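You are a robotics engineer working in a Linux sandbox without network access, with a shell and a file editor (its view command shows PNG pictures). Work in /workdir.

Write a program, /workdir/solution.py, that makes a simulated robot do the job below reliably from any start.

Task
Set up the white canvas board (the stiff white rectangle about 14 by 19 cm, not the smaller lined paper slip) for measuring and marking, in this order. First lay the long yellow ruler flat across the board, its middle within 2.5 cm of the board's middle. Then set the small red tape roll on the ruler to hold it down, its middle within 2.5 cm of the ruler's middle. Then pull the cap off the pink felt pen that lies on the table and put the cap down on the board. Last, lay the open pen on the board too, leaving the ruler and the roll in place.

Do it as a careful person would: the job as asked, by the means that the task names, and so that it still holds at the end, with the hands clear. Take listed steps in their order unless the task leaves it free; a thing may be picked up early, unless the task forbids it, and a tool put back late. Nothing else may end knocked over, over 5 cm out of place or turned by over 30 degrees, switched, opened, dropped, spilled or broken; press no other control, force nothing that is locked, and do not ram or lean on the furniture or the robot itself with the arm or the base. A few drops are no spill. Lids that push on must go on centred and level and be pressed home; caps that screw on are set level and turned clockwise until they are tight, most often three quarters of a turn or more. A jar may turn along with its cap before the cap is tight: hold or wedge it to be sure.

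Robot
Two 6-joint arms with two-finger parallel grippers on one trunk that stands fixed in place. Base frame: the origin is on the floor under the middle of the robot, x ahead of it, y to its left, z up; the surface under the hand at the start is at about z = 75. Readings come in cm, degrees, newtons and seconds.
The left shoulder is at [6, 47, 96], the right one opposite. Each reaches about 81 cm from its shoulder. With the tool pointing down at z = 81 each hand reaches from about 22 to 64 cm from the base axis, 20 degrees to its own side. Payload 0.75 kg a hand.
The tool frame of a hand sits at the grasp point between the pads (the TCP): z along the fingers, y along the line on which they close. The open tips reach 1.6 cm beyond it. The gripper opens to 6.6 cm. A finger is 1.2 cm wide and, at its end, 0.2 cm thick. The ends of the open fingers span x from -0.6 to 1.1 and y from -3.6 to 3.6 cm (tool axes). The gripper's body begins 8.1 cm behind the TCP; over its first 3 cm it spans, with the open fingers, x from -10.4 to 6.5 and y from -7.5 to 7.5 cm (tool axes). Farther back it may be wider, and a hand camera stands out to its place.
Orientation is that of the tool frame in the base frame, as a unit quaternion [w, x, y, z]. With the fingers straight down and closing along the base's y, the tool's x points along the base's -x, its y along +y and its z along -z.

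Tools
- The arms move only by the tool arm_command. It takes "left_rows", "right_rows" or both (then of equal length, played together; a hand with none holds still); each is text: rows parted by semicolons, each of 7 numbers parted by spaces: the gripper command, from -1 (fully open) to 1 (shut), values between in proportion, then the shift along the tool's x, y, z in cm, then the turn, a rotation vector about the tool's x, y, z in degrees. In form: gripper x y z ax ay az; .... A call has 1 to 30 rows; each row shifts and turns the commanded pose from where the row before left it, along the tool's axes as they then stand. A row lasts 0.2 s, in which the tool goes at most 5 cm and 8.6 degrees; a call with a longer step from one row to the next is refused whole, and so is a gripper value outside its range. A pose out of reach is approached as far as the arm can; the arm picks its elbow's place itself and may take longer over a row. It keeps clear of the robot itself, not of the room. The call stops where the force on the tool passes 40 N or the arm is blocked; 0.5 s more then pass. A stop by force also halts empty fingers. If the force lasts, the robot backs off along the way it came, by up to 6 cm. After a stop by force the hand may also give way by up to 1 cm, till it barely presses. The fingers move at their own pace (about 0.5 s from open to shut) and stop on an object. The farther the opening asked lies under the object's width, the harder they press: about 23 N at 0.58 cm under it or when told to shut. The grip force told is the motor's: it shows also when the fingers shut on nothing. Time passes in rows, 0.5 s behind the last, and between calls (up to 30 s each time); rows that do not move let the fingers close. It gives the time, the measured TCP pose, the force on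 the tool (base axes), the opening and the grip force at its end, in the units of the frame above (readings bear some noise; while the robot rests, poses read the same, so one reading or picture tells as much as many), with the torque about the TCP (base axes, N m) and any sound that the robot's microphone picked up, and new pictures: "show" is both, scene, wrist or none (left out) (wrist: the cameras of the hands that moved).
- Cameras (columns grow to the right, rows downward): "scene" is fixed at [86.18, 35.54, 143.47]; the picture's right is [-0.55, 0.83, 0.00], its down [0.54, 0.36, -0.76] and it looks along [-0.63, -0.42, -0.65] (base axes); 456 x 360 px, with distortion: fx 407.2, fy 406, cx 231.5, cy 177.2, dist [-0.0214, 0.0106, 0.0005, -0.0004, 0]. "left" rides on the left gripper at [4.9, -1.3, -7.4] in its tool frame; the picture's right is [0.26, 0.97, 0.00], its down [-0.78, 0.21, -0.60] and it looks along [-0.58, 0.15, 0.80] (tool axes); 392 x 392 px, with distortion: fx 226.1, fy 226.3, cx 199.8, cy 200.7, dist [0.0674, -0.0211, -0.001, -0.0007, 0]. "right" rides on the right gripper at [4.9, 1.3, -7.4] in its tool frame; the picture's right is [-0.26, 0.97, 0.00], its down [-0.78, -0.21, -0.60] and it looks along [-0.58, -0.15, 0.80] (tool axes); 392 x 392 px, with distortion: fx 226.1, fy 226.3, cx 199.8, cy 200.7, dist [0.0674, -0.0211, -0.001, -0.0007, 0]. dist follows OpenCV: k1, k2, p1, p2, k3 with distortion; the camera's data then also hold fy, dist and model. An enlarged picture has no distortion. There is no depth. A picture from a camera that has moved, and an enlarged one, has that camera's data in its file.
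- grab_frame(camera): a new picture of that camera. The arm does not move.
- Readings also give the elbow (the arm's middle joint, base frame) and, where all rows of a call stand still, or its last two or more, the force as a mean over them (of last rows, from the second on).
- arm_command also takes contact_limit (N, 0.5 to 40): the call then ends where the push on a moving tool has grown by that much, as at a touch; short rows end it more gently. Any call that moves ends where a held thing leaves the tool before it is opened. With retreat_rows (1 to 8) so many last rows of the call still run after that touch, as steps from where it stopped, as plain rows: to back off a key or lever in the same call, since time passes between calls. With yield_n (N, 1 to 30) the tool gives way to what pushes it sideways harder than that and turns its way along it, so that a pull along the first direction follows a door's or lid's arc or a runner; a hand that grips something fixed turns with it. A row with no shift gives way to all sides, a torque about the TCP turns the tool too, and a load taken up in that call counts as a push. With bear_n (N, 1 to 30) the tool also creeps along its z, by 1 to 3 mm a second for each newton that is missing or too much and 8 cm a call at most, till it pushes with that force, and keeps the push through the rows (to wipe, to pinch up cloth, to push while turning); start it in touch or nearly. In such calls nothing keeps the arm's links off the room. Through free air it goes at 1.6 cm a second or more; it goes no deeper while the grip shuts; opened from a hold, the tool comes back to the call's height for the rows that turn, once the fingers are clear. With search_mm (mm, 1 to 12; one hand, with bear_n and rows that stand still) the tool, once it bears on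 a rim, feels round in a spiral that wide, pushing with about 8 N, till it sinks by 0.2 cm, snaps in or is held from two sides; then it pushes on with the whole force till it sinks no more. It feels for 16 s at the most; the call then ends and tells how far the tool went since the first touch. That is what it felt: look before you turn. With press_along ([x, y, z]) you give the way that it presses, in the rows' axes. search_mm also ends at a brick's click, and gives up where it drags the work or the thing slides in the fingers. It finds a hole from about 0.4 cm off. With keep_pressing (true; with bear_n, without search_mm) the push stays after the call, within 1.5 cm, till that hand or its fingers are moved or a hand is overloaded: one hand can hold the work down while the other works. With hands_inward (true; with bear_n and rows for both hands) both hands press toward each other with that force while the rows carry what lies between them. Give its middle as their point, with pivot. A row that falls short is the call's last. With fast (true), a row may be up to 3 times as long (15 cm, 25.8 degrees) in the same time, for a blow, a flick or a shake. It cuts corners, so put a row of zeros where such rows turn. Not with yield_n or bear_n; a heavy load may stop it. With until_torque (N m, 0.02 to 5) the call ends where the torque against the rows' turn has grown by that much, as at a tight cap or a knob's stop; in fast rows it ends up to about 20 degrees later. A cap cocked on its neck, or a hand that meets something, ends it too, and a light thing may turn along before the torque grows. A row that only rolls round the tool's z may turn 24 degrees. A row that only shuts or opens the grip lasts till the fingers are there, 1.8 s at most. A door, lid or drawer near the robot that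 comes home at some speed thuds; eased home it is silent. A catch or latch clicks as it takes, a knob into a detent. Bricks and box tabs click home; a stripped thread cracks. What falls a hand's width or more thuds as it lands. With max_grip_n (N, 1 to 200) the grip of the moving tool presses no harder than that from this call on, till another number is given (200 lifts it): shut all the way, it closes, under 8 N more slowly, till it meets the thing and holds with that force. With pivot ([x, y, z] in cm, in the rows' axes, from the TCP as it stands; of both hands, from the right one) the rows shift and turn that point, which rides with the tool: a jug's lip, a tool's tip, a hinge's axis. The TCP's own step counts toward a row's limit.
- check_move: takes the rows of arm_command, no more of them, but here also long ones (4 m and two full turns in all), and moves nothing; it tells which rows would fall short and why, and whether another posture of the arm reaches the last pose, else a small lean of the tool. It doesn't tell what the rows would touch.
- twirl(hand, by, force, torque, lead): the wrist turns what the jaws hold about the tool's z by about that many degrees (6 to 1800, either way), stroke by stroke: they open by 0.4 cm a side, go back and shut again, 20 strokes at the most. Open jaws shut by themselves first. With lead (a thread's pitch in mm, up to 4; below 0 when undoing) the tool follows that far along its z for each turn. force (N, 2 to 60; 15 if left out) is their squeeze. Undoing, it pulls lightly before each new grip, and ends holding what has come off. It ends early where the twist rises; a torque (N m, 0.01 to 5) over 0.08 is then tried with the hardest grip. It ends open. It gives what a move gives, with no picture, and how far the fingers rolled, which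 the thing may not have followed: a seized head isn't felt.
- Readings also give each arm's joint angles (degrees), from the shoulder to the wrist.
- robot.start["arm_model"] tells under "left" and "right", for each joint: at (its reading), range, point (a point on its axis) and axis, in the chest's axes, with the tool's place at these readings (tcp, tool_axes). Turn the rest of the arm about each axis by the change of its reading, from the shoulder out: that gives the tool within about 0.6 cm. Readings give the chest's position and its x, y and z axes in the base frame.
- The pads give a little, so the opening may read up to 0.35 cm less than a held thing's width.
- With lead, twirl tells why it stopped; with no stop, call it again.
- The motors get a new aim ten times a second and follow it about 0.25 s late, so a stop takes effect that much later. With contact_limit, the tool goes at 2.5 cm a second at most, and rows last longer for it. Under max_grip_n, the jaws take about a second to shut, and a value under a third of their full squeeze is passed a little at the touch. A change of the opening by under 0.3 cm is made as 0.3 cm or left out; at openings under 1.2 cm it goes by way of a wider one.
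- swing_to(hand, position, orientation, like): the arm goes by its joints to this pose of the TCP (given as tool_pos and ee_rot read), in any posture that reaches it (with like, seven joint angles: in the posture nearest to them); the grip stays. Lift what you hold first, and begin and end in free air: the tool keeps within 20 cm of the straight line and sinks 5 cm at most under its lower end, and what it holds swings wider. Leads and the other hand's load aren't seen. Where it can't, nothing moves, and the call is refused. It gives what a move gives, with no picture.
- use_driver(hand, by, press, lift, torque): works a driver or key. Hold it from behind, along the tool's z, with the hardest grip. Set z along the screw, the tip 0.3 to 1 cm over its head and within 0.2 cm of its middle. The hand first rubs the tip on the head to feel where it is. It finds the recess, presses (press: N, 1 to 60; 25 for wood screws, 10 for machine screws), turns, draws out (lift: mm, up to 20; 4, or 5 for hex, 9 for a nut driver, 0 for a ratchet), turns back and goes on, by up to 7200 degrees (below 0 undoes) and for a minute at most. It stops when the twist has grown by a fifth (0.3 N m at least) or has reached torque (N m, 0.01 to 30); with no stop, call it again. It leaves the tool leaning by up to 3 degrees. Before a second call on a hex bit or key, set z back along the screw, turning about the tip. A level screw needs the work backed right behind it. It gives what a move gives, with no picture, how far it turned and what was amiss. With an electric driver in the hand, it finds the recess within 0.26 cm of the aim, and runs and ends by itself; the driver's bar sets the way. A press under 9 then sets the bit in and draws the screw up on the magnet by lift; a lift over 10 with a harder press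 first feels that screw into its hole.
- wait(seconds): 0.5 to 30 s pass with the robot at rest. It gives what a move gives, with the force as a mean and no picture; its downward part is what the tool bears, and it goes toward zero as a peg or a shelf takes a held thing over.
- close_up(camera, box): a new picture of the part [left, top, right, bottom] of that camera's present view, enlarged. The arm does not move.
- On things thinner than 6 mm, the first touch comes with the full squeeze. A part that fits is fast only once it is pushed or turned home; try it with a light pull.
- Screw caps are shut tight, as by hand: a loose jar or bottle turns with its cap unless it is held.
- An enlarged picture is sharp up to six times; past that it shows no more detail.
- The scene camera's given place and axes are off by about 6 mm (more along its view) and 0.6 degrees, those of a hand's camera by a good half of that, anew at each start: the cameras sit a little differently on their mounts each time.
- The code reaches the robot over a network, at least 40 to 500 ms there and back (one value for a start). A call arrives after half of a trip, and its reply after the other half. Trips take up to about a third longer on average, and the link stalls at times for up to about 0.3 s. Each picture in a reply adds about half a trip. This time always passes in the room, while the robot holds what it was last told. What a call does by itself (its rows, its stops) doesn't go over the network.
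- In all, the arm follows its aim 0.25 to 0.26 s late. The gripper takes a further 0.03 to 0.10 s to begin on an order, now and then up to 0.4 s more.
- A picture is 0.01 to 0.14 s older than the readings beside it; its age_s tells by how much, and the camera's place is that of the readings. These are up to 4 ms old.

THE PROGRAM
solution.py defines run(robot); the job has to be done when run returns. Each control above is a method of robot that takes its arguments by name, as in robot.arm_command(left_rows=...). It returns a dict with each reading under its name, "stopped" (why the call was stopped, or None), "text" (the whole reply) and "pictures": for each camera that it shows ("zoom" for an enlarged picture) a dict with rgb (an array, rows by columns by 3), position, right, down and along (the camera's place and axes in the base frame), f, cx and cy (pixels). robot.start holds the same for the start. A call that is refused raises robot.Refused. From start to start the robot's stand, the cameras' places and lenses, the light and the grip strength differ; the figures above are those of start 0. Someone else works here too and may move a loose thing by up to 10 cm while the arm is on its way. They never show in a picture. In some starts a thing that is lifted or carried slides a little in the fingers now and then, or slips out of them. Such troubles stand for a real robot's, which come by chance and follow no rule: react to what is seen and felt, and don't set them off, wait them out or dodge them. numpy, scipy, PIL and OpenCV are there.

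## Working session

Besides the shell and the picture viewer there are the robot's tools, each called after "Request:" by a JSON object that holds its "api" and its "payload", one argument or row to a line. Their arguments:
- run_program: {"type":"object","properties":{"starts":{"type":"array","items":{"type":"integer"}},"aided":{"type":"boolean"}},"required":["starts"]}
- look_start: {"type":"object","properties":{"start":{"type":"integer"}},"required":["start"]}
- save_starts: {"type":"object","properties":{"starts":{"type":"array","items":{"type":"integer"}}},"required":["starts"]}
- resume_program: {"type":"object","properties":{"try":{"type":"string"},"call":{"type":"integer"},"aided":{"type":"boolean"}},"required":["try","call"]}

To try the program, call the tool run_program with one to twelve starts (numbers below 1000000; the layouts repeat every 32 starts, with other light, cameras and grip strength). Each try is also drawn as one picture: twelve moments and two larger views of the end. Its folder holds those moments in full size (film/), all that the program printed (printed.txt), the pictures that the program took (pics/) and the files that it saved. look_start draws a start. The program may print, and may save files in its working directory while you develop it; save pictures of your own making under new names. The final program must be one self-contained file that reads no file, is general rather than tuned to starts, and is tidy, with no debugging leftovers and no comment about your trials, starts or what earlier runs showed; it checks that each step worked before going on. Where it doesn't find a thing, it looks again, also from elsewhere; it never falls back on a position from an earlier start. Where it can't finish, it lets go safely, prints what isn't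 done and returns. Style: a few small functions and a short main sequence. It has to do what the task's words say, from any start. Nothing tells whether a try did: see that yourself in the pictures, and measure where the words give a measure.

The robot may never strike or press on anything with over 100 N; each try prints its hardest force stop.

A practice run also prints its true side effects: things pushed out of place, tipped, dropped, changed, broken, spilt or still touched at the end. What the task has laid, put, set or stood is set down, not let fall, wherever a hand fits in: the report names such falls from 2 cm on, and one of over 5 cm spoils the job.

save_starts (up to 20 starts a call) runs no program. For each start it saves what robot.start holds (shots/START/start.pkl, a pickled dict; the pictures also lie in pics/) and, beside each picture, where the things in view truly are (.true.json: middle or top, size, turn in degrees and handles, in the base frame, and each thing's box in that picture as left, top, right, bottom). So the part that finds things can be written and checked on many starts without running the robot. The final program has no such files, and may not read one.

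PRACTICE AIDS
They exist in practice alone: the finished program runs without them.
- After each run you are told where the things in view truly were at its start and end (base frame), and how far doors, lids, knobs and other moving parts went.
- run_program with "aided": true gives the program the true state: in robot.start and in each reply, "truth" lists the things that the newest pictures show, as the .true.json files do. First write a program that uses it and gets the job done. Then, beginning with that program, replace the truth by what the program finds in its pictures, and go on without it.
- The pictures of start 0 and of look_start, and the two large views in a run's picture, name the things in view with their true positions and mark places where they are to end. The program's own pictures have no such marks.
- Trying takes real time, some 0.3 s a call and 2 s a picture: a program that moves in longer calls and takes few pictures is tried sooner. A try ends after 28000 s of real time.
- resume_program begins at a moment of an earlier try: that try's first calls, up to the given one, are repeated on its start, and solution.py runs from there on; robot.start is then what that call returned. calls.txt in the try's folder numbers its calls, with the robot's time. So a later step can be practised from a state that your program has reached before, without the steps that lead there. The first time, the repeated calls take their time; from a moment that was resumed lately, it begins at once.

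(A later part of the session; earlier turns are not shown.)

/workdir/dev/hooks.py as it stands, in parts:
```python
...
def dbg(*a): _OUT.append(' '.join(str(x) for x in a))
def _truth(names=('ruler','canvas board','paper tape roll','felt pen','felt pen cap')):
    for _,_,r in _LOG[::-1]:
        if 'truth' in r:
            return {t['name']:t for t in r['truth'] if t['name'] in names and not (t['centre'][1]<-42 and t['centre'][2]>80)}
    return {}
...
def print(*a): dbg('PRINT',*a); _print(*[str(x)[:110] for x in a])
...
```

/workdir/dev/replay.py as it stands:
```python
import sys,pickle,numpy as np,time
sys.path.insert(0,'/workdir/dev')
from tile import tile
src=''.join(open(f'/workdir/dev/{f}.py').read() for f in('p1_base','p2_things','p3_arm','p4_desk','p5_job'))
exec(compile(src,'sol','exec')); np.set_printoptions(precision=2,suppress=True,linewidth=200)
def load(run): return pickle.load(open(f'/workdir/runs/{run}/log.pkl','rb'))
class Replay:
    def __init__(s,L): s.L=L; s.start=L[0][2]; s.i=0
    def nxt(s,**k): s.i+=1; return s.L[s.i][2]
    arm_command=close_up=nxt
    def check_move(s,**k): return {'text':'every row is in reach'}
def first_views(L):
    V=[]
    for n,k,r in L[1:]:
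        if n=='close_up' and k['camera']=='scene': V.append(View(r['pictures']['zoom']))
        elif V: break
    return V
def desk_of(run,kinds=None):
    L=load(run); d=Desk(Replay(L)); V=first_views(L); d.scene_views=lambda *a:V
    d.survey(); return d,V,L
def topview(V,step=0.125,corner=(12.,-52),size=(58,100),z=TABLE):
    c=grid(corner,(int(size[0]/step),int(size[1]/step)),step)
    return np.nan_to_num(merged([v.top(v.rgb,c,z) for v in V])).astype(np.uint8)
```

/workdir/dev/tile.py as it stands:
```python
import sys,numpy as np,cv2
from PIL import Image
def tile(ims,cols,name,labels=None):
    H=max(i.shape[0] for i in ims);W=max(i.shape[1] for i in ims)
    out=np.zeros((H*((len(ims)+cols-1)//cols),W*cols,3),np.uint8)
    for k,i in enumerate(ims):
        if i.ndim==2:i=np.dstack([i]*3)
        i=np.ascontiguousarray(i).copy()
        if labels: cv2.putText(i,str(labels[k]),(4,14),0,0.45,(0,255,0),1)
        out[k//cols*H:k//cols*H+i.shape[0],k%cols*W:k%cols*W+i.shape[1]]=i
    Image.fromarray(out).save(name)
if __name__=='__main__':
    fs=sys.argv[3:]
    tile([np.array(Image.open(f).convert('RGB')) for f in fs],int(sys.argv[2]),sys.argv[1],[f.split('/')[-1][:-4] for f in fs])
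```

```bash
cd /workdir/runs && F='s/canvas board/B/;s/paper tape roll/roll/;s/felt pen cap/cap/;s/felt pen/pen/'; grep -v "   cm" 016_start127/out.txt | sed -n '1,/#341 STEP/p' | grep -E "STEP|PRINT|SEEK|see ruler|TAKE|LOWERED|stop" | sed "$F" | cut -c1-130 | awk '!/see ruler/ || $0 ~ /edge (0\.[5-9]|1)/' | head -50; grep -B12 "PRINT the right hand stopped" 016_start127/out.txt | sed "$F" | cut -c1-170; echo; grep -B7 "PRINT something" 016_start29/out.txt | cut -c1-170
```

```text
#10   see ruler [ 23.96 -25.11] yaw -90.2 floor 75.0 edge 1.00 sight 1.00
#13 STEP lay the ruler across the board t 11 | ruler[24.0, -25.0, 75.1]y90t0 B[30.0, 6.0, 75.2]y90t0 roll[30.0, 25.0, 75.7]y90t0 p
TAKE ruler right [0.0, 90.0, -20.0]
#39   see ruler [ 23.97 -25.11] yaw -90.1 floor 75.0 edge 1.00 sight 1.50
#44   see ruler [ 19.47 -27.38] yaw -90.2 floor 75.0 edge 0.62 sight 1.13
PRINT the ruler is not where it was
SEEK ruler
#63   see ruler [ 19.37 -33.39] yaw 88.3 floor 75.0 edge 0.91 sight 0.47
#69   see ruler [ 49.58 -14.08] yaw -83.3 floor 75.0 edge 0.58 sight 0.66
#81   see ruler [48.03 -2.35] yaw -81.9 floor 75.0 edge 0.53 sight 0.50
#85   see ruler [ 56.77 -23.35] yaw 81.7 floor 75.0 edge 0.53 sight 0.66
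#89   see ruler [21.1  13.03] yaw -0.2 floor 75.0 edge 0.54 sight 0.50
#93   see ruler [56.01 17.66] yaw -84.1 floor 75.0 edge 0.55 sight 0.74
#101 STEP lay the ruler across the board t 216 | ruler[19.2, -32.9, 75.1]y90t0 B[30.0, 6.0, 75.2]y90t0 roll[30.0, 25.0, 75.7]y90t0
PRINT the ruler is nowhere to be seen
SEEK ruler
#117   see ruler [ 19.35 -33.05] yaw 88.5 floor 75.0 edge 1.00 sight 0.45
#123   see ruler [37.68 -1.35] yaw 5.6 floor 75.0 edge 0.57 sight 0.63
#131   see ruler [ 64.57 -46.78] yaw 26.7 floor 75.0 edge 0.51 sight 0.55
#139   see ruler [59.45 -6.62] yaw 79.9 floor 75.0 edge 0.55 sight 0.58
#143   see ruler [20.95 13.01] yaw -0.2 floor 75.0 edge 0.59 sight 0.50
#147   see ruler [56.   17.74] yaw -84.2 floor 75.0 edge 0.51 sight 0.79
#151   see ruler [35.94 20.22] yaw -2.2 floor 75.0 edge 0.50 sight 0.53
#155 STEP lay the ruler across the board t 376 | ruler[19.2, -32.9, 75.1]y90t0 B[30.0, 6.0, 75.2]y90t0 roll[30.0, 25.0, 75.7]y90t0
PRINT the ruler is nowhere to be seen
SEEK ruler
#171   see ruler [ 19.38 -33.05] yaw 89.3 floor 75.0 edge 1.00 sight 0.53
#171 STEP lay the ruler across the board t 403 | ruler[19.2, -32.9, 75.1]y90t0 B[30.0, 6.0, 75.2]y90t0 roll[30.0, 25.0, 75.7]y90t0
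TAKE ruler right [0.0, 270.0, -20.0]
#197   see ruler [ 19.49 -33.67] yaw 89.7 floor 75.0 edge 0.70 sight 1.37
#202   see ruler [ 19.46 -33.6 ] yaw 89.8 floor 75.0 edge 0.68 sight 0.92
#209 r LOWERED [ 0.33  0.06 -0.57] Fz [7.3, 6.9, 11.5, -4.8]
PRINT the right hand stopped in row 27 (right hand): the force on the tool passed its limit at 40 N (the readings are from after t
#222   see ruler [ 19.65 -31.25] yaw 89.7 floor 75.0 edge 0.50 sight 0.87
SEEK ruler
#230   see ruler [ 19.77 -32.75] yaw -89.1 floor 75.0 edge 0.97 sight 0.47
#236   see ruler [37.74 -1.3 ] yaw 5.6 floor 75.0 edge 0.56 sight 0.63
#244   see ruler [ 64.82 -46.84] yaw 27.3 floor 75.0 edge 0.50 sight 0.53
#248   see ruler [48.06 -2.54] yaw -81.9 floor 75.0 edge 0.52 sight 0.50
#252   see ruler [ 56.19 -27.57] yaw 82.0 floor 75.0 edge 0.62 sight 0.50
#256   see ruler [21.   13.04] yaw -0.3 floor 75.0 edge 0.59 sight 0.50
#260   see ruler [56.   17.73] yaw -84.3 floor 75.0 edge 0.50 sight 0.76
#264   see ruler [35.96 20.25] yaw -2.4 floor 75.0 edge 0.51 sight 0.50
#268 STEP lay the ruler across the board t 612 | ruler[19.7, -32.8, 75.1]y90t0 B[30.0, 6.0, 75.2]y90t0 roll[30.0, 25.0, 75.7]y90t0
PRINT the ruler is nowhere to be seen
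SEEK ruler
#284   see ruler [ 19.7  -32.74] yaw -89.9 floor 75.0 edge 0.86 sight 0.55
#284 STEP lay the ruler across the board t 637 | ruler[19.7, -32.8, 75.1]y90t0 B[30.0, 6.0, 75.2]y90t0 roll[30.0, 25.0, 75.7]y90t0
TAKE ruler right [0.0, 90.0, -20.0]
#310   see ruler [ 19.59 -33.76] yaw -90.0 floor 75.0 edge 0.71 sight 1.32
#195 r move [ 19.4 -33.   82.7] err [0.06 0.07 0.11] [ 0.1 -0.1  0.1] F [0. 2. 6.] w 6.59 
#196 r LOOK True like [0.5] chg [0.14 0.17 0.11] [-0.1  0.1 -0.2] fing [ 0.18 -0.43 -0.01]
#197   see ruler [ 19.49 -33.67] yaw 89.7 floor 75.0 edge 0.70 sight 1.37
#199 r open 4.0 w 4.0 grip 0.1 F [-0.  0.  5.] at [ 19.53 -32.86  82.87] ruler[19.2, -32.9, 75.1]y90t0
#200 r move [ 19.5 -33.7  78.2] err [0.   0.2  0.04] [-0.3 -0.1  0.1] F [2. 3. 7.] w 4.0 
#201 r LOOK True like [0.48] chg [ 0.06 -0.16 -0.34] [ 0. -1.  1.] fing [ 0.18 -0.43 -0.01]
#202   see ruler [ 19.46 -33.6 ] yaw 89.8 floor 75.0 edge 0.68 sight 0.92
#204 r move [ 19.5 -33.6  76.3] err [-0.19  0.03 -0.09] [0.1 0.1 0.4] F [-4. -2.  7.] w 4.0 
#205 r move [ 19.5 -33.6  75.5] err [0.1  0.02 0.1 ] [ 0.1  0.1 -0.2] F [-7. -3.  8.] w 4.0 
#209 r LOWERED [ 0.33  0.06 -0.57] Fz [7.3, 6.9, 11.5, -4.8]
#210 r move [ 19.5 -33.6  74.6] err [0.35 0.06 0.27] [ 0.4 -0.1 -0.1] F [12.  1. 22.] w 4.0 
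#211 r move [ 30.  -33.   74.6] err [-2.5  -0.16  0.22] [0.5 3.  2.4] F [12.  7.  2.] w 4.0 
PRINT the right hand stopped in row 27 (right hand): the force on the tool passed its limit at 40 N (the readings are from after the stop); the commanded pose is now the 

#65 r open 5.6 w 5.6 grip 0.0 F [0. 0. 6.] at [ 25.94 -20.1   82.55] ruler[24.0, -25.0, 75.1]y90t0
#66 r move [ 25.2 -20.4  78. ] err [0.13 0.06 0.12] [ 0.2 -0.2 -0.1] F [3. 1. 6.] w 5.6 
#67 r LOOK True like [0.6] chg [ 0.08 -0.03  0.02] [ 0.   0.1 -0.1] fing [-0.01 -0.4   0.76]
#68   see ruler [ 25.26 -24.87] yaw -89.2 floor 75.0 edge 1.00 sight 1.58
#70 r move [ 25.2 -20.4  75.8] err [ 0.16 -0.06 -0.04] [ 0.2 -0.3 -0.4] F [4. 3. 7.] w 5.6 
#71 r move [ 25.2 -20.4  75. ] err [ 0.06 -0.07  0.03] [ 0.   0.  -0.1] F [-2. -6.  6.] w 5.6 
#77 r LOWERED [-0.12 -0.29  0.7 ] Fz [4.8, 5.7, 6.3, -11.1]
PRINT something is in the way beside the ruler
```

View /workdir/runs/016_start127/film.png

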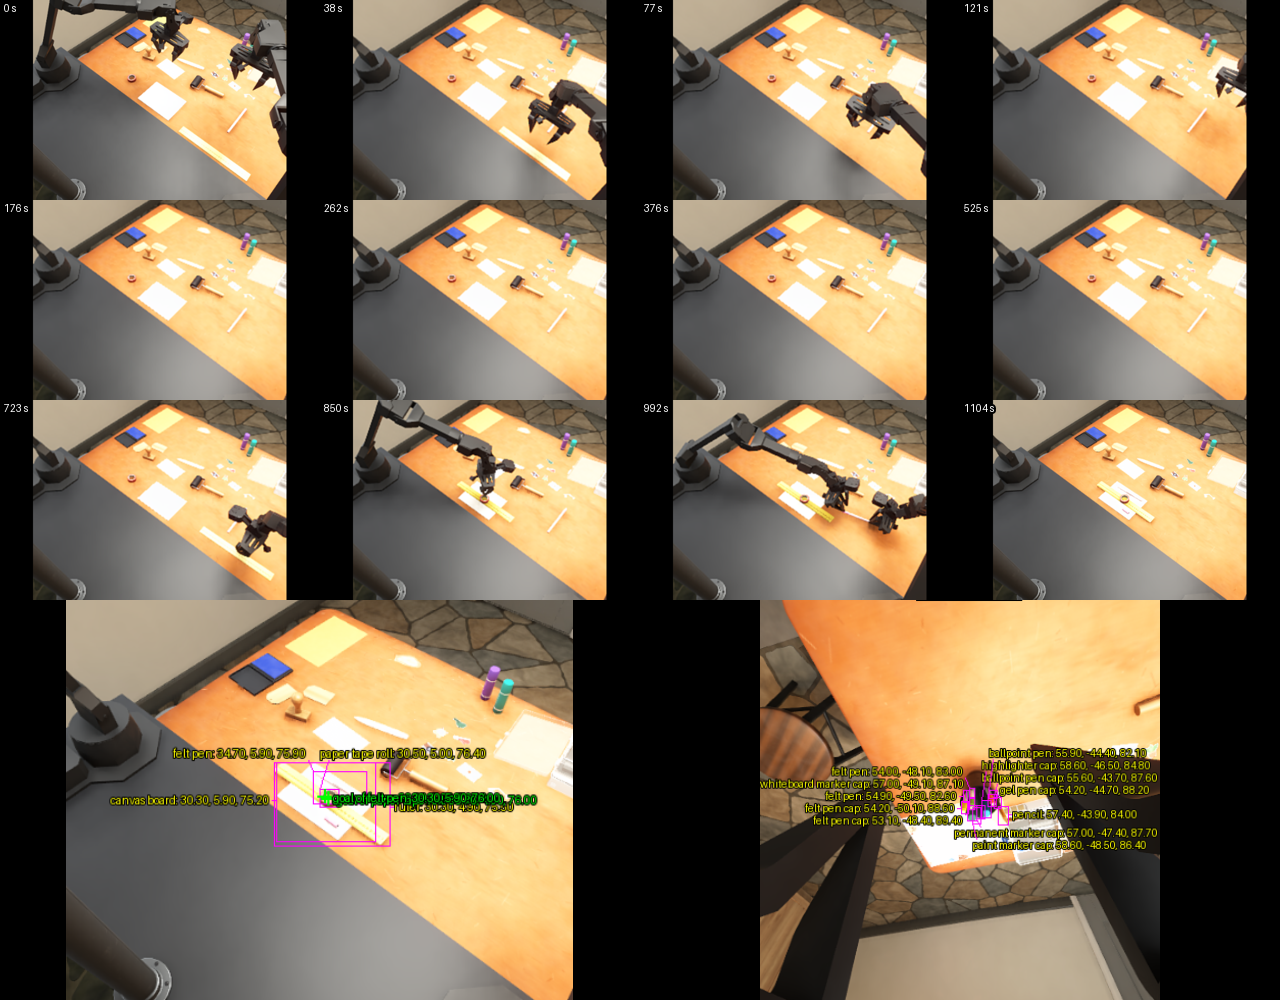

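```bash
cd /workdir/dev && python3 - <<'E'
from replay import *
L=load('016_start29')
for i in range(69,79):
    n,k,r=L[i]
    if n=='arm_command': print(i,k['right_rows'][-60:],r['right_tool_pos'],r['right_ft_force'],r['stopped'],'|',[l for l in r['text'].split('\n') if not l.startswith(('left','right','chest','time'))][:3])
    else: print(i,n,r['text'][:100])
L=load('016_start127')
for i in range(204,213):
    n,k,r=L[i]
    if n=='arm_command': print(i,r['right_tool_pos'],r['right_ft_force'],r['right_joint angles'],r['stopped'])
import glob
from collections import Counter
C=Counter()
import re
for f in glob.glob('/workdir/runs/01[56]*/log.pkl'):
    for n,k,r in pickle.load(open(f,'rb')):
        if n=='arm_command':
            for l in r['text'].split('\n'):
                if not l.startswith(('left_','right_','chest','time')): C[re.sub(r'[\d.]+','N',l)[:170]]+=1
for k,v in C.most_common(14): print(v,k)
E
```

```text
69 check_move every row is in reach
70 -0.0349; -0.6970 0.0000 -0.0000 -0.0000 0.0000 0.0000 0.0000 [24.42, -20.95, 77.29] [3.8, 3.3, 6.7] None | []
71  -0.0255; -0.6970 -0.0000 0.0000 0.0000 0.0000 0.0000 0.0000 [24.32, -20.96, 76.56] [-2.3, -5.6, 5.8] None | []
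72 0 0.0000; -0.6970 -0.0000 0.0000 0.0000 0.0000 0.0000 0.0000 [24.33, -20.95, 76.54] [-1.2, -4.2, 5.9] None | []
73 0 0.0000; -0.6970 -0.0000 0.0000 0.0000 0.0000 0.0000 0.0000 [24.33, -20.93, 76.53] [-2.0, -3.7, 6.0] None | []
74 0 0.0000; -0.6970 -0.0000 0.0000 0.0000 0.0000 0.0000 0.0000 [24.33, -20.92, 76.53] [-2.1, -3.4, 4.8] None | []
75 0 0.0000; -0.6970 -0.0000 0.0000 0.0000 0.0000 0.0000 0.0000 [24.33, -20.91, 76.52] [-2.4, -3.8, 5.7] None | []
76 0 0.0000; -0.6970 -0.0000 0.0000 0.0000 0.0000 0.0000 0.0000 [24.34, -20.88, 76.52] [-1.1, -3.4, 6.3] None | []
77  0.1285; -0.6970 -0.0000 0.0000 -0.0000 0.0000 0.0000 0.0000 [24.18, -21.15, 77.24] [2.4, 2.6, -11.1] None | []
78  0.0064; -0.6970 -0.0000 0.0000 -0.0000 0.0000 0.0000 0.0000 [24.22, -21.1, 89.58] [-1.1, -0.5, -9.6] None | []
204 [19.97, -33.08, 77.89] [-3.7, -2.4, 6.9] [33.7, 12.5, 0.0, 142.8, 16.5, 42.0, 17.9] None
205 [20.26, -33.09, 77.29] [-7.1, -2.6, 7.7] [33.2, 14.1, 0.0, 142.5, 17.0, 40.8, 17.2] None
206 [20.32, -33.07, 77.03] [-7.8, -3.6, 7.3] [33.2, 14.7, 0.0, 142.4, 17.2, 40.3, 17.0] None
207 [20.4, -33.06, 76.82] [-5.7, -3.2, 6.9] [33.2, 15.2, 0.0, 142.4, 17.3, 39.7, 16.8] None
208 [20.44, -33.07, 76.6] [-8.7, -5.4, 11.5] [33.1, 15.7, 0.0, 142.3, 17.5, 39.4, 16.5] None
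209 [20.48, -33.05, 76.63] [-2.9, 0.2, -4.8] [33.1, 15.7, 0.0, 142.2, 17.4, 39.5, 16.5] None
210 [20.49, -33.05, 76.56] [11.5, 0.9, 22.1] [33.0, 15.8, 0.0, 142.3, 17.6, 39.1, 16.2] None
211 [28.31, -32.73, 76.26] [11.8, 7.0, 1.9] [25.9, 24.7, 0.0, 125.2, 11.6, 50.6, 13.0] stopped in row 27 (right hand): the force on the tool passed its limit at 40 N (the readings are from after the stop); the commanded pose is now the measured one
212 [28.23, -32.95, 88.13] [0.7, -0.3, -10.3] [25.8, 6.5, 0.0, 121.5, 8.9, 72.4, 18.0] None
1443 right joints allow a turn about the tool's z of: [N, -N]
1093 left joints allow a turn about the tool's z of: [N, -N]
418 stops so far: N, the hardest at N N
14 heard: pop
2 stopped in row N (right hand): the force on the tool passed its limit at N N (the readings are from after the stop); the commanded pose is now the measured one
2 stopped in row N (left hand): the held thing left the tool; the commanded pose is now the measured one
1 stopped in row N (right hand): the held thing left the tool; the commanded pose is now the measured one
```

```bash
cd /workdir && ls dev && wc -l dev/p*.py dev/hooks.py && cat dev/build.sh && cat dev/p1_base.py dev/p2_things.py
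```

```text
__pycache__
build.sh
data.py
ends.py
geo.py
hooks.py
kin.py
lagfit.py
last.sh
lib0.py
m0.png
m1.png
mont.py
old
old_p3.py
p1_base.py
p2_things.py
p3_arm.py
p4_desk.py
p5_job.py
reg.py
replay.py
sc0.png
sc1.png
show.py
sum.sh
t.png
t1.py
t_body.py
t_chk.py
t_clut.py
t_det.py
t_fing.py
t_place.py
t_plan.py
t_plat.py
t_reg.py
tile.py
x1.py
x2.py
x3.py
x4.py
  250 dev/p1_base.py
  127 dev/p2_things.py
  210 dev/p3_arm.py
  130 dev/p4_desk.py
  381 dev/p5_job.py
   72 dev/hooks.py
 1170 total
cd /workdir/dev; cat p1_base.py p2_things.py p3_arm.py p4_desk.py p5_job.py "$@" > ../solution.py; python3 -c "import ast;ast.parse(open('../solution.py').read())"
"""Set up the canvas board: ruler across it, tape roll on the ruler, then pen cap and open pen on it.

The arms' readings are off by centimetres and degrees, so everything is done in the scene camera's
frame: its close-ups give a map of the table's grain, and a hand finds its true pose by fitting its
own camera's picture to that map. Lengths are in cm and angles in degrees; a hand's place is the
point between its fingertips.
"""
import copy
from collections import namedtuple
from contextlib import suppress
from functools import partial
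from itertools import product

import cv2
import numpy as np
from scipy.spatial.transform import Rotation

TABLE = 75.0
TIP = 1.6                 # the fingertips lie this far beyond the TCP
WIDE = 6.6                # the full opening
UP = np.array([0.0, 0.0, 1.0])
HIGH, CARRY = 12.0, 3.5   # the fingertips' height over the table on the way, empty and with a thing
GAP = 1.1                 # the room between a thing and each finger on the way down
CAP_AT, PULL = 5.9, 8.0   # the cap's middle from the shut pen's, and how far it is pulled
ROUNDS = 20               # how often the table is looked over and the next step tried


class Trouble(Exception):
    """A step did not go as planned."""


# ---------------------------------------------------------------- geometry

def wrap(angle):
    return (angle + 180.0) % 360.0 - 180.0


def heading(yaw):
    return np.array([np.cos(np.radians(yaw)), np.sin(np.radians(yaw))])


def bearing(vector):
    return np.degrees(np.arctan2(vector[1], vector[0]))


def about_z(angle):
    c, s = heading(angle)
    return np.array([[c, -s, 0], [s, c, 0], [0, 0, 1]])


def about_y(angle):
    c, s = heading(angle)
    return np.array([[c, 0, s], [0, 1, 0], [-s, 0, c]])


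def turned(vector):
    return Rotation.from_rotvec(vector, degrees=True).as_matrix()


def turn_of(axes):
    return Rotation.from_matrix(axes).as_rotvec(degrees=True)


def attitude(yaw, lean):
    """Tool axes with the hand's camera looking along yaw and the fingers leaning that way by lean."""
    return about_z(yaw) @ about_y(180.0 - lean)


def yaw_of(axes):
    return bearing(axes[:, 1]) - 90.0


def blur(image, sigma):
    return cv2.GaussianBlur(image, (0, 0), sigma)


def widen(mask, size):
    return cv2.dilate(mask.astype(np.uint8), cv2.getStructuringElement(cv2.MORPH_ELLIPSE, (size, size))) > 0


def grid(corner, shape, step):
    """The places (rows by columns by 2) of the cells of a top view."""
    return np.asarray(corner) + step * np.moveaxis(np.indices(shape), 0, -1)


class View:
    """A picture with its camera."""

    def __init__(self, picture):
        self.rgb = picture["rgb"].astype(np.float32)
        self.place = np.array(picture["position"], float)
        self.axes = turned(turn_of(np.array([picture[k] for k in ("right", "down", "along")]).T))
        self.focus = np.array([picture["f"], picture.get("fy", picture["f"])])
        self.middle = np.array([picture["cx"], picture["cy"]])

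    def moved(self, shift, turn):
        view = copy.copy(self)
        view.place, view.axes = self.place + shift, turned(turn) @ self.axes
        return view

    def pixels(self, points):
        local = (points - self.place) @ self.axes
        return self.middle + self.focus * local[..., :2] / np.maximum(local[..., 2:], 1e-3)

    def sample(self, image, points):
        """The image's values at these points (rows by columns by 3); NaN outside the picture."""
        at = np.clip(self.pixels(points), -9, 9999).astype(np.float32)
        return cv2.remap(image, at, None, cv2.INTER_LINEAR, borderValue=[np.nan] * 4)

    def top(self, image, cells, height):
        return self.sample(image, np.dstack([cells, np.full(cells.shape[:2], height)]))

    def without_dark(self, image, margin, enclosed=True):
        """The image with NaN on the dark arms and floor and, if asked, on dark shapes within the picture."""
        dark = np.pad(self.rgb.max(2) < 90, 1, constant_values=True)
        if not enclosed:
            shapes = cv2.connectedComponents(dark.astype(np.uint8))[1]
            dark = shapes == shapes[0, 0]
        return np.where(widen(dark[1:-1, 1:-1], margin), np.float32("nan"), image)


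def merged(layers):
    """The mean of top views, each where it has values."""
    count = np.isfinite(layers).sum(0)
    return np.where(count, np.nansum(layers, 0) / np.maximum(count, 1), np.nan).astype(np.float32)


# ---------------------------------------------------------------- where a hand's camera truly is

class GrainMap:
    """The table's grain as the scene camera sees it from above."""
    STEP, CORNER, SHAPE = 0.1, np.array([10.0, -60.0]), (700, 1200)

    def __init__(self):
        self.slopes = np.zeros(self.SHAPE + (2,), np.float32)
        self.weight = np.zeros(self.SHAPE, np.float32)

    def grain(self, view, first, shape):
        """Brightness slopes of the bare table, of even strength, and where they count."""
        light = view.without_dark(blur(np.log(view.rgb.mean(2) + 8), 0.8), 7)
        cells = grid(self.CORNER + self.STEP * np.array(first), 2 * np.array(shape), self.STEP / 2)
        top = view.top(light, cells, TABLE)
        top[np.linalg.norm(cells - view.place[:2], axis=2) > 2.2 * (view.place[2] - TABLE)] = np.nan
        slopes = np.dstack(np.gradient(blur(np.nan_to_num(top), 2.2)[::2, ::2], self.STEP))
        edges = np.isnan(top[::2, ::2]) | (np.linalg.norm(slopes, axis=2) > 0.33)
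        valid = (~widen(edges, 7)).astype(np.float32)
        slopes *= valid[..., None]
        slopes -= blur(slopes, 6) * (valid / (blur(valid, 6) + 1e-4))[..., None]
        strength = np.sqrt(blur((slopes ** 2).sum(2), 15) / (blur(valid, 15) + 1e-4)) + 0.01
        return np.clip(slopes / strength[..., None], -3, 3), valid

    def add(self, view):
        slopes, valid = self.grain(view, (0, 0), self.SHAPE)
        self.slopes += (slopes - self.slopes) * (valid / np.maximum(self.weight + valid, 1))[..., None]
        self.weight += valid

    def window(self, view):
        """The first cell and the size of the square of the map that a hand's camera sees."""
        height = view.place[2] - TABLE
        middle = view.place[:2] + 0.7 * height * view.axes[:2, 2] / max(-view.axes[2, 2], 0.7)
        size = int(np.clip(2.6 * height, 24, 44) / self.STEP)
        first = np.clip((middle - self.CORNER) / self.STEP - size / 2, 0, np.array(self.SHAPE) - size)
        return first.astype(int), size

    @staticmethod
    def drift(view, spots, moves):
        """How far table spots would be misplaced for each camera move (shift and turn)."""
        rays = np.c_[spots, np.full(len(spots), TABLE)] - view.place
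        rays = np.einsum("mij,nj->mni", turned(moves[:, 3:]), rays)
        places = view.place + moves[:, :3]
        reach = (TABLE - places[:, 2:]) / np.minimum(rays[..., 2], -1e-3)
        return places[:, None, :2] + rays[..., :2] * reach[..., None] - spots

    def search(self, view, skip, reach, turn, rise):
        """The view moved to the best of many trial poses, by matching patches of grain."""
        (i, j), size = self.window(view)
        r, patch, cell = int(reach / self.STEP / skip), 30 // skip, self.STEP * skip
        pad = r * skip
        known = np.pad(self.slopes, ((pad, pad), (pad, pad), (0, 0)))[i:i + size + 2 * pad, j:j + size + 2 * pad]
        seen, valid = self.grain(view, (i, j), (size, size))
        seen, known = (np.ascontiguousarray(blur(a, 0.6 * skip)[::skip, ::skip]) for a in (seen, known))
        spots, scores = [], []
        for a, b in product(range(0, len(seen) - patch + 1, patch), repeat=2):
            cells = np.argwhere(valid[::skip, ::skip][a:a + patch, b:b + patch])
            if len(cells) > patch * patch / 4:
                spots.append(self.CORNER + self.STEP * np.array([i, j]) + cell * (cells.mean(0) + (a, b)))
                scores.append(cv2.matchTemplate(known[a:a + patch + 2 * r, b:b + patch + 2 * r],
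                                                seen[a:a + patch, b:b + patch], cv2.TM_CCORR))
        if len(spots) < 4:
            return view
        moves = np.random.default_rng(0).normal(size=(2500, 6)) * [0, 0, rise, turn, turn, turn]
        drift = self.drift(view, np.array(spots), moves)
        moves[:, :2] = -drift.mean(1)
        drift = np.clip(np.rint((drift + moves[:, None, :2]) / cell).astype(int), -r, r) + r
        shifted = np.lib.stride_tricks.sliding_window_view(
            np.pad(scores, ((0, 0), (r, r), (r, r))), (2 * r + 1, 2 * r + 1), (1, 2))
        total = sum(shifted[k, drift[:, k, 0], drift[:, k, 1]] for k in range(len(spots)))
        best, a, b = np.unravel_index(total.argmax(), total.shape)
        return view.moved(moves[best, :3] + [(a - r) * cell, (b - r) * cell, 0], moves[best, 3:])

    def polish(self, view, sigma):
        """One least-squares step: the moved view, its likeness to the map and its pose's covariance."""
        (i, j), size = self.window(view)
        seen, valid = self.grain(view, (i, j), (size, size))
        both = ~widen(valid * self.weight[i:i + size, j:j + size] == 0, 3)
        cells = 2 * np.argwhere(both[::2, ::2])
        if len(cells) < 500:
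            return view, 0.0, None
        at = tuple(cells.T)
        seen, known = blur(seen, sigma), blur(self.slopes[i:i + size, j:j + size], sigma)
        flow = self.drift(view, self.CORNER + self.STEP * (cells + (i, j)), 0.01 * np.eye(6)) / 0.01
        a, b = (np.einsum("dnc,mnd->mnc", [g[at] for g in np.gradient(image, self.STEP, axis=(0, 1))],
                          flow).reshape(6, -1) for image in (seen, known))
        seen, known = seen[at].ravel(), known[at].ravel()
        firmness = (a @ b.T + b @ a.T) / 2 + 0.08 * (a @ a.T + b @ b.T)
        if np.linalg.eigvalsh(firmness)[0] <= 0:
            return view, 0.0, None
        move = np.linalg.solve(firmness, (a + b) @ (seen - known) / 2)
        likeness = seen @ known / np.sqrt((seen @ seen) * (known @ known))
        return view.moved(move[:3], move[3:]), likeness, 6 * np.var(seen - known) * np.linalg.inv(firmness)

    def locate(self, view, doubt):
        """The view at its best pose, its likeness to the map and the pose's covariance. Doubt (cm) sets the search."""
        if doubt > 1:
            view = self.search(view, 2, doubt, 3.5, 0.7)
        view = self.search(view, 1, 1.2, 1.2, 0.3)
        for sigma in (1.5, 1.5, 1.5, 0.7, 0.7, 0.7):
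            view, likeness, spread = self.polish(view, sigma)
        return view, likeness, spread


def finger_offset(view, opening):
    """How far the fingertips lie from where the view (in tool axes) puts them, and the fit's score."""
    outline = np.array([[1.05, 0.3, 0.0], [0.5, 0.0, TIP], [-0.5, 0.0, TIP], [-0.6, 0.0, 0.2]]) + [0, opening / 2, 0]
    edges, outward = [], []
    for finger in (outline, outline * [1, -1, 1]):
        for a, b in zip(finger, finger[1:]):
            normal = np.cross(b - a, a - view.place)
            normal *= np.sign(normal @ (a - finger.mean(0))) / np.linalg.norm(normal)
            edges += list(np.linspace(a, b, 8)[1:-1])
            outward += [normal] * 6
    light, offset = np.log(view.rgb.max(2) + 30), np.zeros(3)
    for step, gap in ((0.1, 0.15), (0.025, 0.05)):
        trials = offset + step * np.array(list(product(range(-12, 13), repeat=3)))
        outer, inner = (view.sample(blur(light, 8 * gap), trials[:, None] + edges + side * gap * np.array(outward))
                        for side in (1, -1))
        scores = np.clip(np.nan_to_num(outer - inner), -1.2, 1.2).mean(1)
        offset = trials[scores > scores.max() - 0.01].mean(0)
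    return offset, scores.max()


# ---------------------------------------------------------------- finding things

def shares(rgb):
    """Red, green and blue as shares of the brightest; in the dark they fade, as their hue is unsure."""
    return np.moveaxis(rgb / np.maximum(rgb.max(2, keepdims=True), 130), 2, 0)


def paleness(rgb):
    return np.minimum(rgb.min(2) / (rgb.max(2) + 1), 0.72) / 0.2


def redness(rgb):
    red, green, blue = shares(rgb)
    return (red + blue - 2 * green) / 0.12


def yellowness(rgb):
    return -redness(rgb)


def pinkness(rgb):
    red, green, blue = shares(rgb)
    return np.clip(np.minimum(red - green, 2 * (blue - green) + 0.04), 0, None) / 0.05


def blush(rgb):
    red, green, _ = shares(rgb)
    return np.minimum(red - green, 0.2) / 0.05


# level: the height of the outline that is matched; colours: measures that rise by 1 or more at its edge
Kind = namedtuple("Kind", "name length width height level colours")
BOARD = Kind("board", 18.0, 13.0, 0.4, 0.4, (paleness,))
RULER = Kind("ruler", 31.2, 3.4, 0.3, 0.3, (yellowness, paleness))
ROLL = Kind("roll", 4.1, 4.1, 1.5, 1.5, (redness,))
PEN = Kind("pen", 15.0, 0.95, 1.0, 0.5, (paleness, blush))
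CAP = Kind("cap", 3.4, 1.05, 1.1, 0.55, (pinkness,))


class Spot(namedtuple("Spot", "xy yaw floor")):
    """Where a thing lies: its middle, the direction of its length and the height of what bears it."""

    def point(self, along, across=0.0):
        return self.xy + np.multiply.outer(along, heading(self.yaw)) + np.multiply.outer(across, heading(self.yaw + 90))

    def local(self, xy):
        return (xy - self.xy) @ about_z(self.yaw)[:2, :2]

    def footprint(self, kind):
        return self.point(*outline(kind)[0].T)

    def gap(self, kind, xy):
        """How far these places lie outside a thing of this kind that lies here (below 0: inside)."""
        if kind is ROLL:
            return np.linalg.norm(xy - self.xy, axis=-1) - kind.width / 2
        out = np.abs(self.local(xy)) - (kind.length / 2, kind.width / 2)
        return np.linalg.norm(np.maximum(out, 0), axis=-1) + np.minimum(out.max(-1), 0)


ANYWHERE = Spot(np.array([40.0, -4.0]), 0.0, TABLE)
IN_SIGHT, CLEAR = 0.5, 0.65    # a thing counts as seen with so much of its outline in sight, and so much of that clear


def outline(kind):
    """Points on a thing's edges and their outward directions, in its own axes."""
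    if kind is ROLL:
        around = heading(np.arange(0, 360, 20)).T
        return np.r_[around * kind.width / 2, around * kind.width * 0.35], np.r_[around, -around]
    points, normals = [], []
    for side in (1, -1):
        along = np.linspace(-0.46, 0.46, 16 if kind.length > 5 else 6) * kind.length
        across = (np.linspace(-0.44, 0.44, 8) if kind.width > 5 else np.linspace(-0.25, 0.25, 3)) * kind.width
        points += [(a, side * kind.width / 2) for a in along] + [(side * kind.length / 2, a) for a in across]
        normals += [(0, side)] * len(along) + [(side, 0)] * len(across)
    return np.array(points), np.array(normals, float)


def edge_probes(kind, spot, eye, gap):
    """Offsets from a thing's middle to just inside and just outside its outline, as seen from eye.

    They come in twos: a thin thing has to stand out against what lies on both its sides.
    """
    points, normals = (a @ about_z(-spot.yaw)[:2, :2] for a in outline(kind))
    slant = ((eye[:2] - spot.xy - points) * normals).sum(1) / (eye[2] - spot.floor)
    flank = np.minimum(np.maximum(slant * kind.level, -slant * (kind.height - kind.level)), 1.5 * kind.height)
    if kind is ROLL:
        flank[len(flank) // 2:] = 0
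    inward = min(gap, 0.3 if kind is ROLL else 0.35 * kind.width)
    probes = np.array([points - normals * inward, points + normals * (gap + flank)[:, None]])
    paired = outline(kind)[1][:, 1:] * (kind.width < 2) != 0
    return np.stack([probes, np.where(paired, np.roll(probes, len(points) // 2, 1), probes)], 2)


def match(kind, cameras, guess, reach, swing, step):
    """The best fit of a thing's outline within reach (cm) and swing (degrees) of the guess.

    Cameras holds a list of views for each camera. Returns the spot, the share of the outline in
    sight that shows an edge, and the share in sight, summed over the cameras.
    """
    gap = max(2 * step, 0.3)
    r, pad = int(reach / step), int((np.hypot(kind.length, kind.width) / 2 + gap + 1.5 * kind.height) / step) + 2
    cells = grid(guess.xy - step * (r + pad), (2 * (r + pad) + 1,) * 2, step)
    turn = np.degrees(2.5 * step / kind.length)
    count = 0 if kind is ROLL else int(swing / turn)
    yaws = guess.yaw + turn * np.arange(-count, count + 1)
    edge, sight = np.zeros((2, len(yaws), 2 * r + 1, 2 * r + 1), np.float32)
    for views in cameras:
        tops = [merged([view.top(view.without_dark(blur(colour(view.rgb), 0.7), 3, False), cells, guess.floor + kind.level)
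                        for view in views]) for colour in kind.colours]
        windows = np.lib.stride_tricks.sliding_window_view(np.array(tops), (2 * r + 1, 2 * r + 1), (1, 2))
        for k, yaw in enumerate(yaws):
            probes = np.rint(edge_probes(kind, guess._replace(yaw=yaw), views[0].place, gap) / step).astype(int) + pad
            for pairs in zip(*probes):
                inner, outer = (np.maximum(windows[:, a, b], windows[:, c, d]) for (a, b), (c, d) in pairs)
                rise = np.clip((inner - outer).max(0), -1, 1)
                sight[k] += (rise == rise) / probes.shape[1]
                edge[k] += cv2.patchNaNs(rise, 0) / probes.shape[1]
    offside = np.linalg.norm(cells[pad:-pad, pad:-pad] - guess.xy, axis=2) / reach
    score = edge - 0.4 * sight - 2 * np.maximum(IN_SIGHT - sight, 0) - 0.06 * offside
    best = np.unravel_index(score.argmax(), score.shape)
    plateau = np.argwhere(score > score[best] - 0.08 * sight[best] - 1e-6)
    plateau = plateau[np.abs(plateau - best).max(1) <= 10]
    k, a, b = np.average(plateau, 0, score[tuple(plateau.T)] - score[best] + 0.08 * sight[best] + 1e-5)
    spot = Spot(guess.xy + step * (np.array([a, b]) - r), np.interp(k, range(len(yaws)), yaws), guess.floor)
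    return spot, edge[best] / max(sight[best], 1e-6), sight[best]
```

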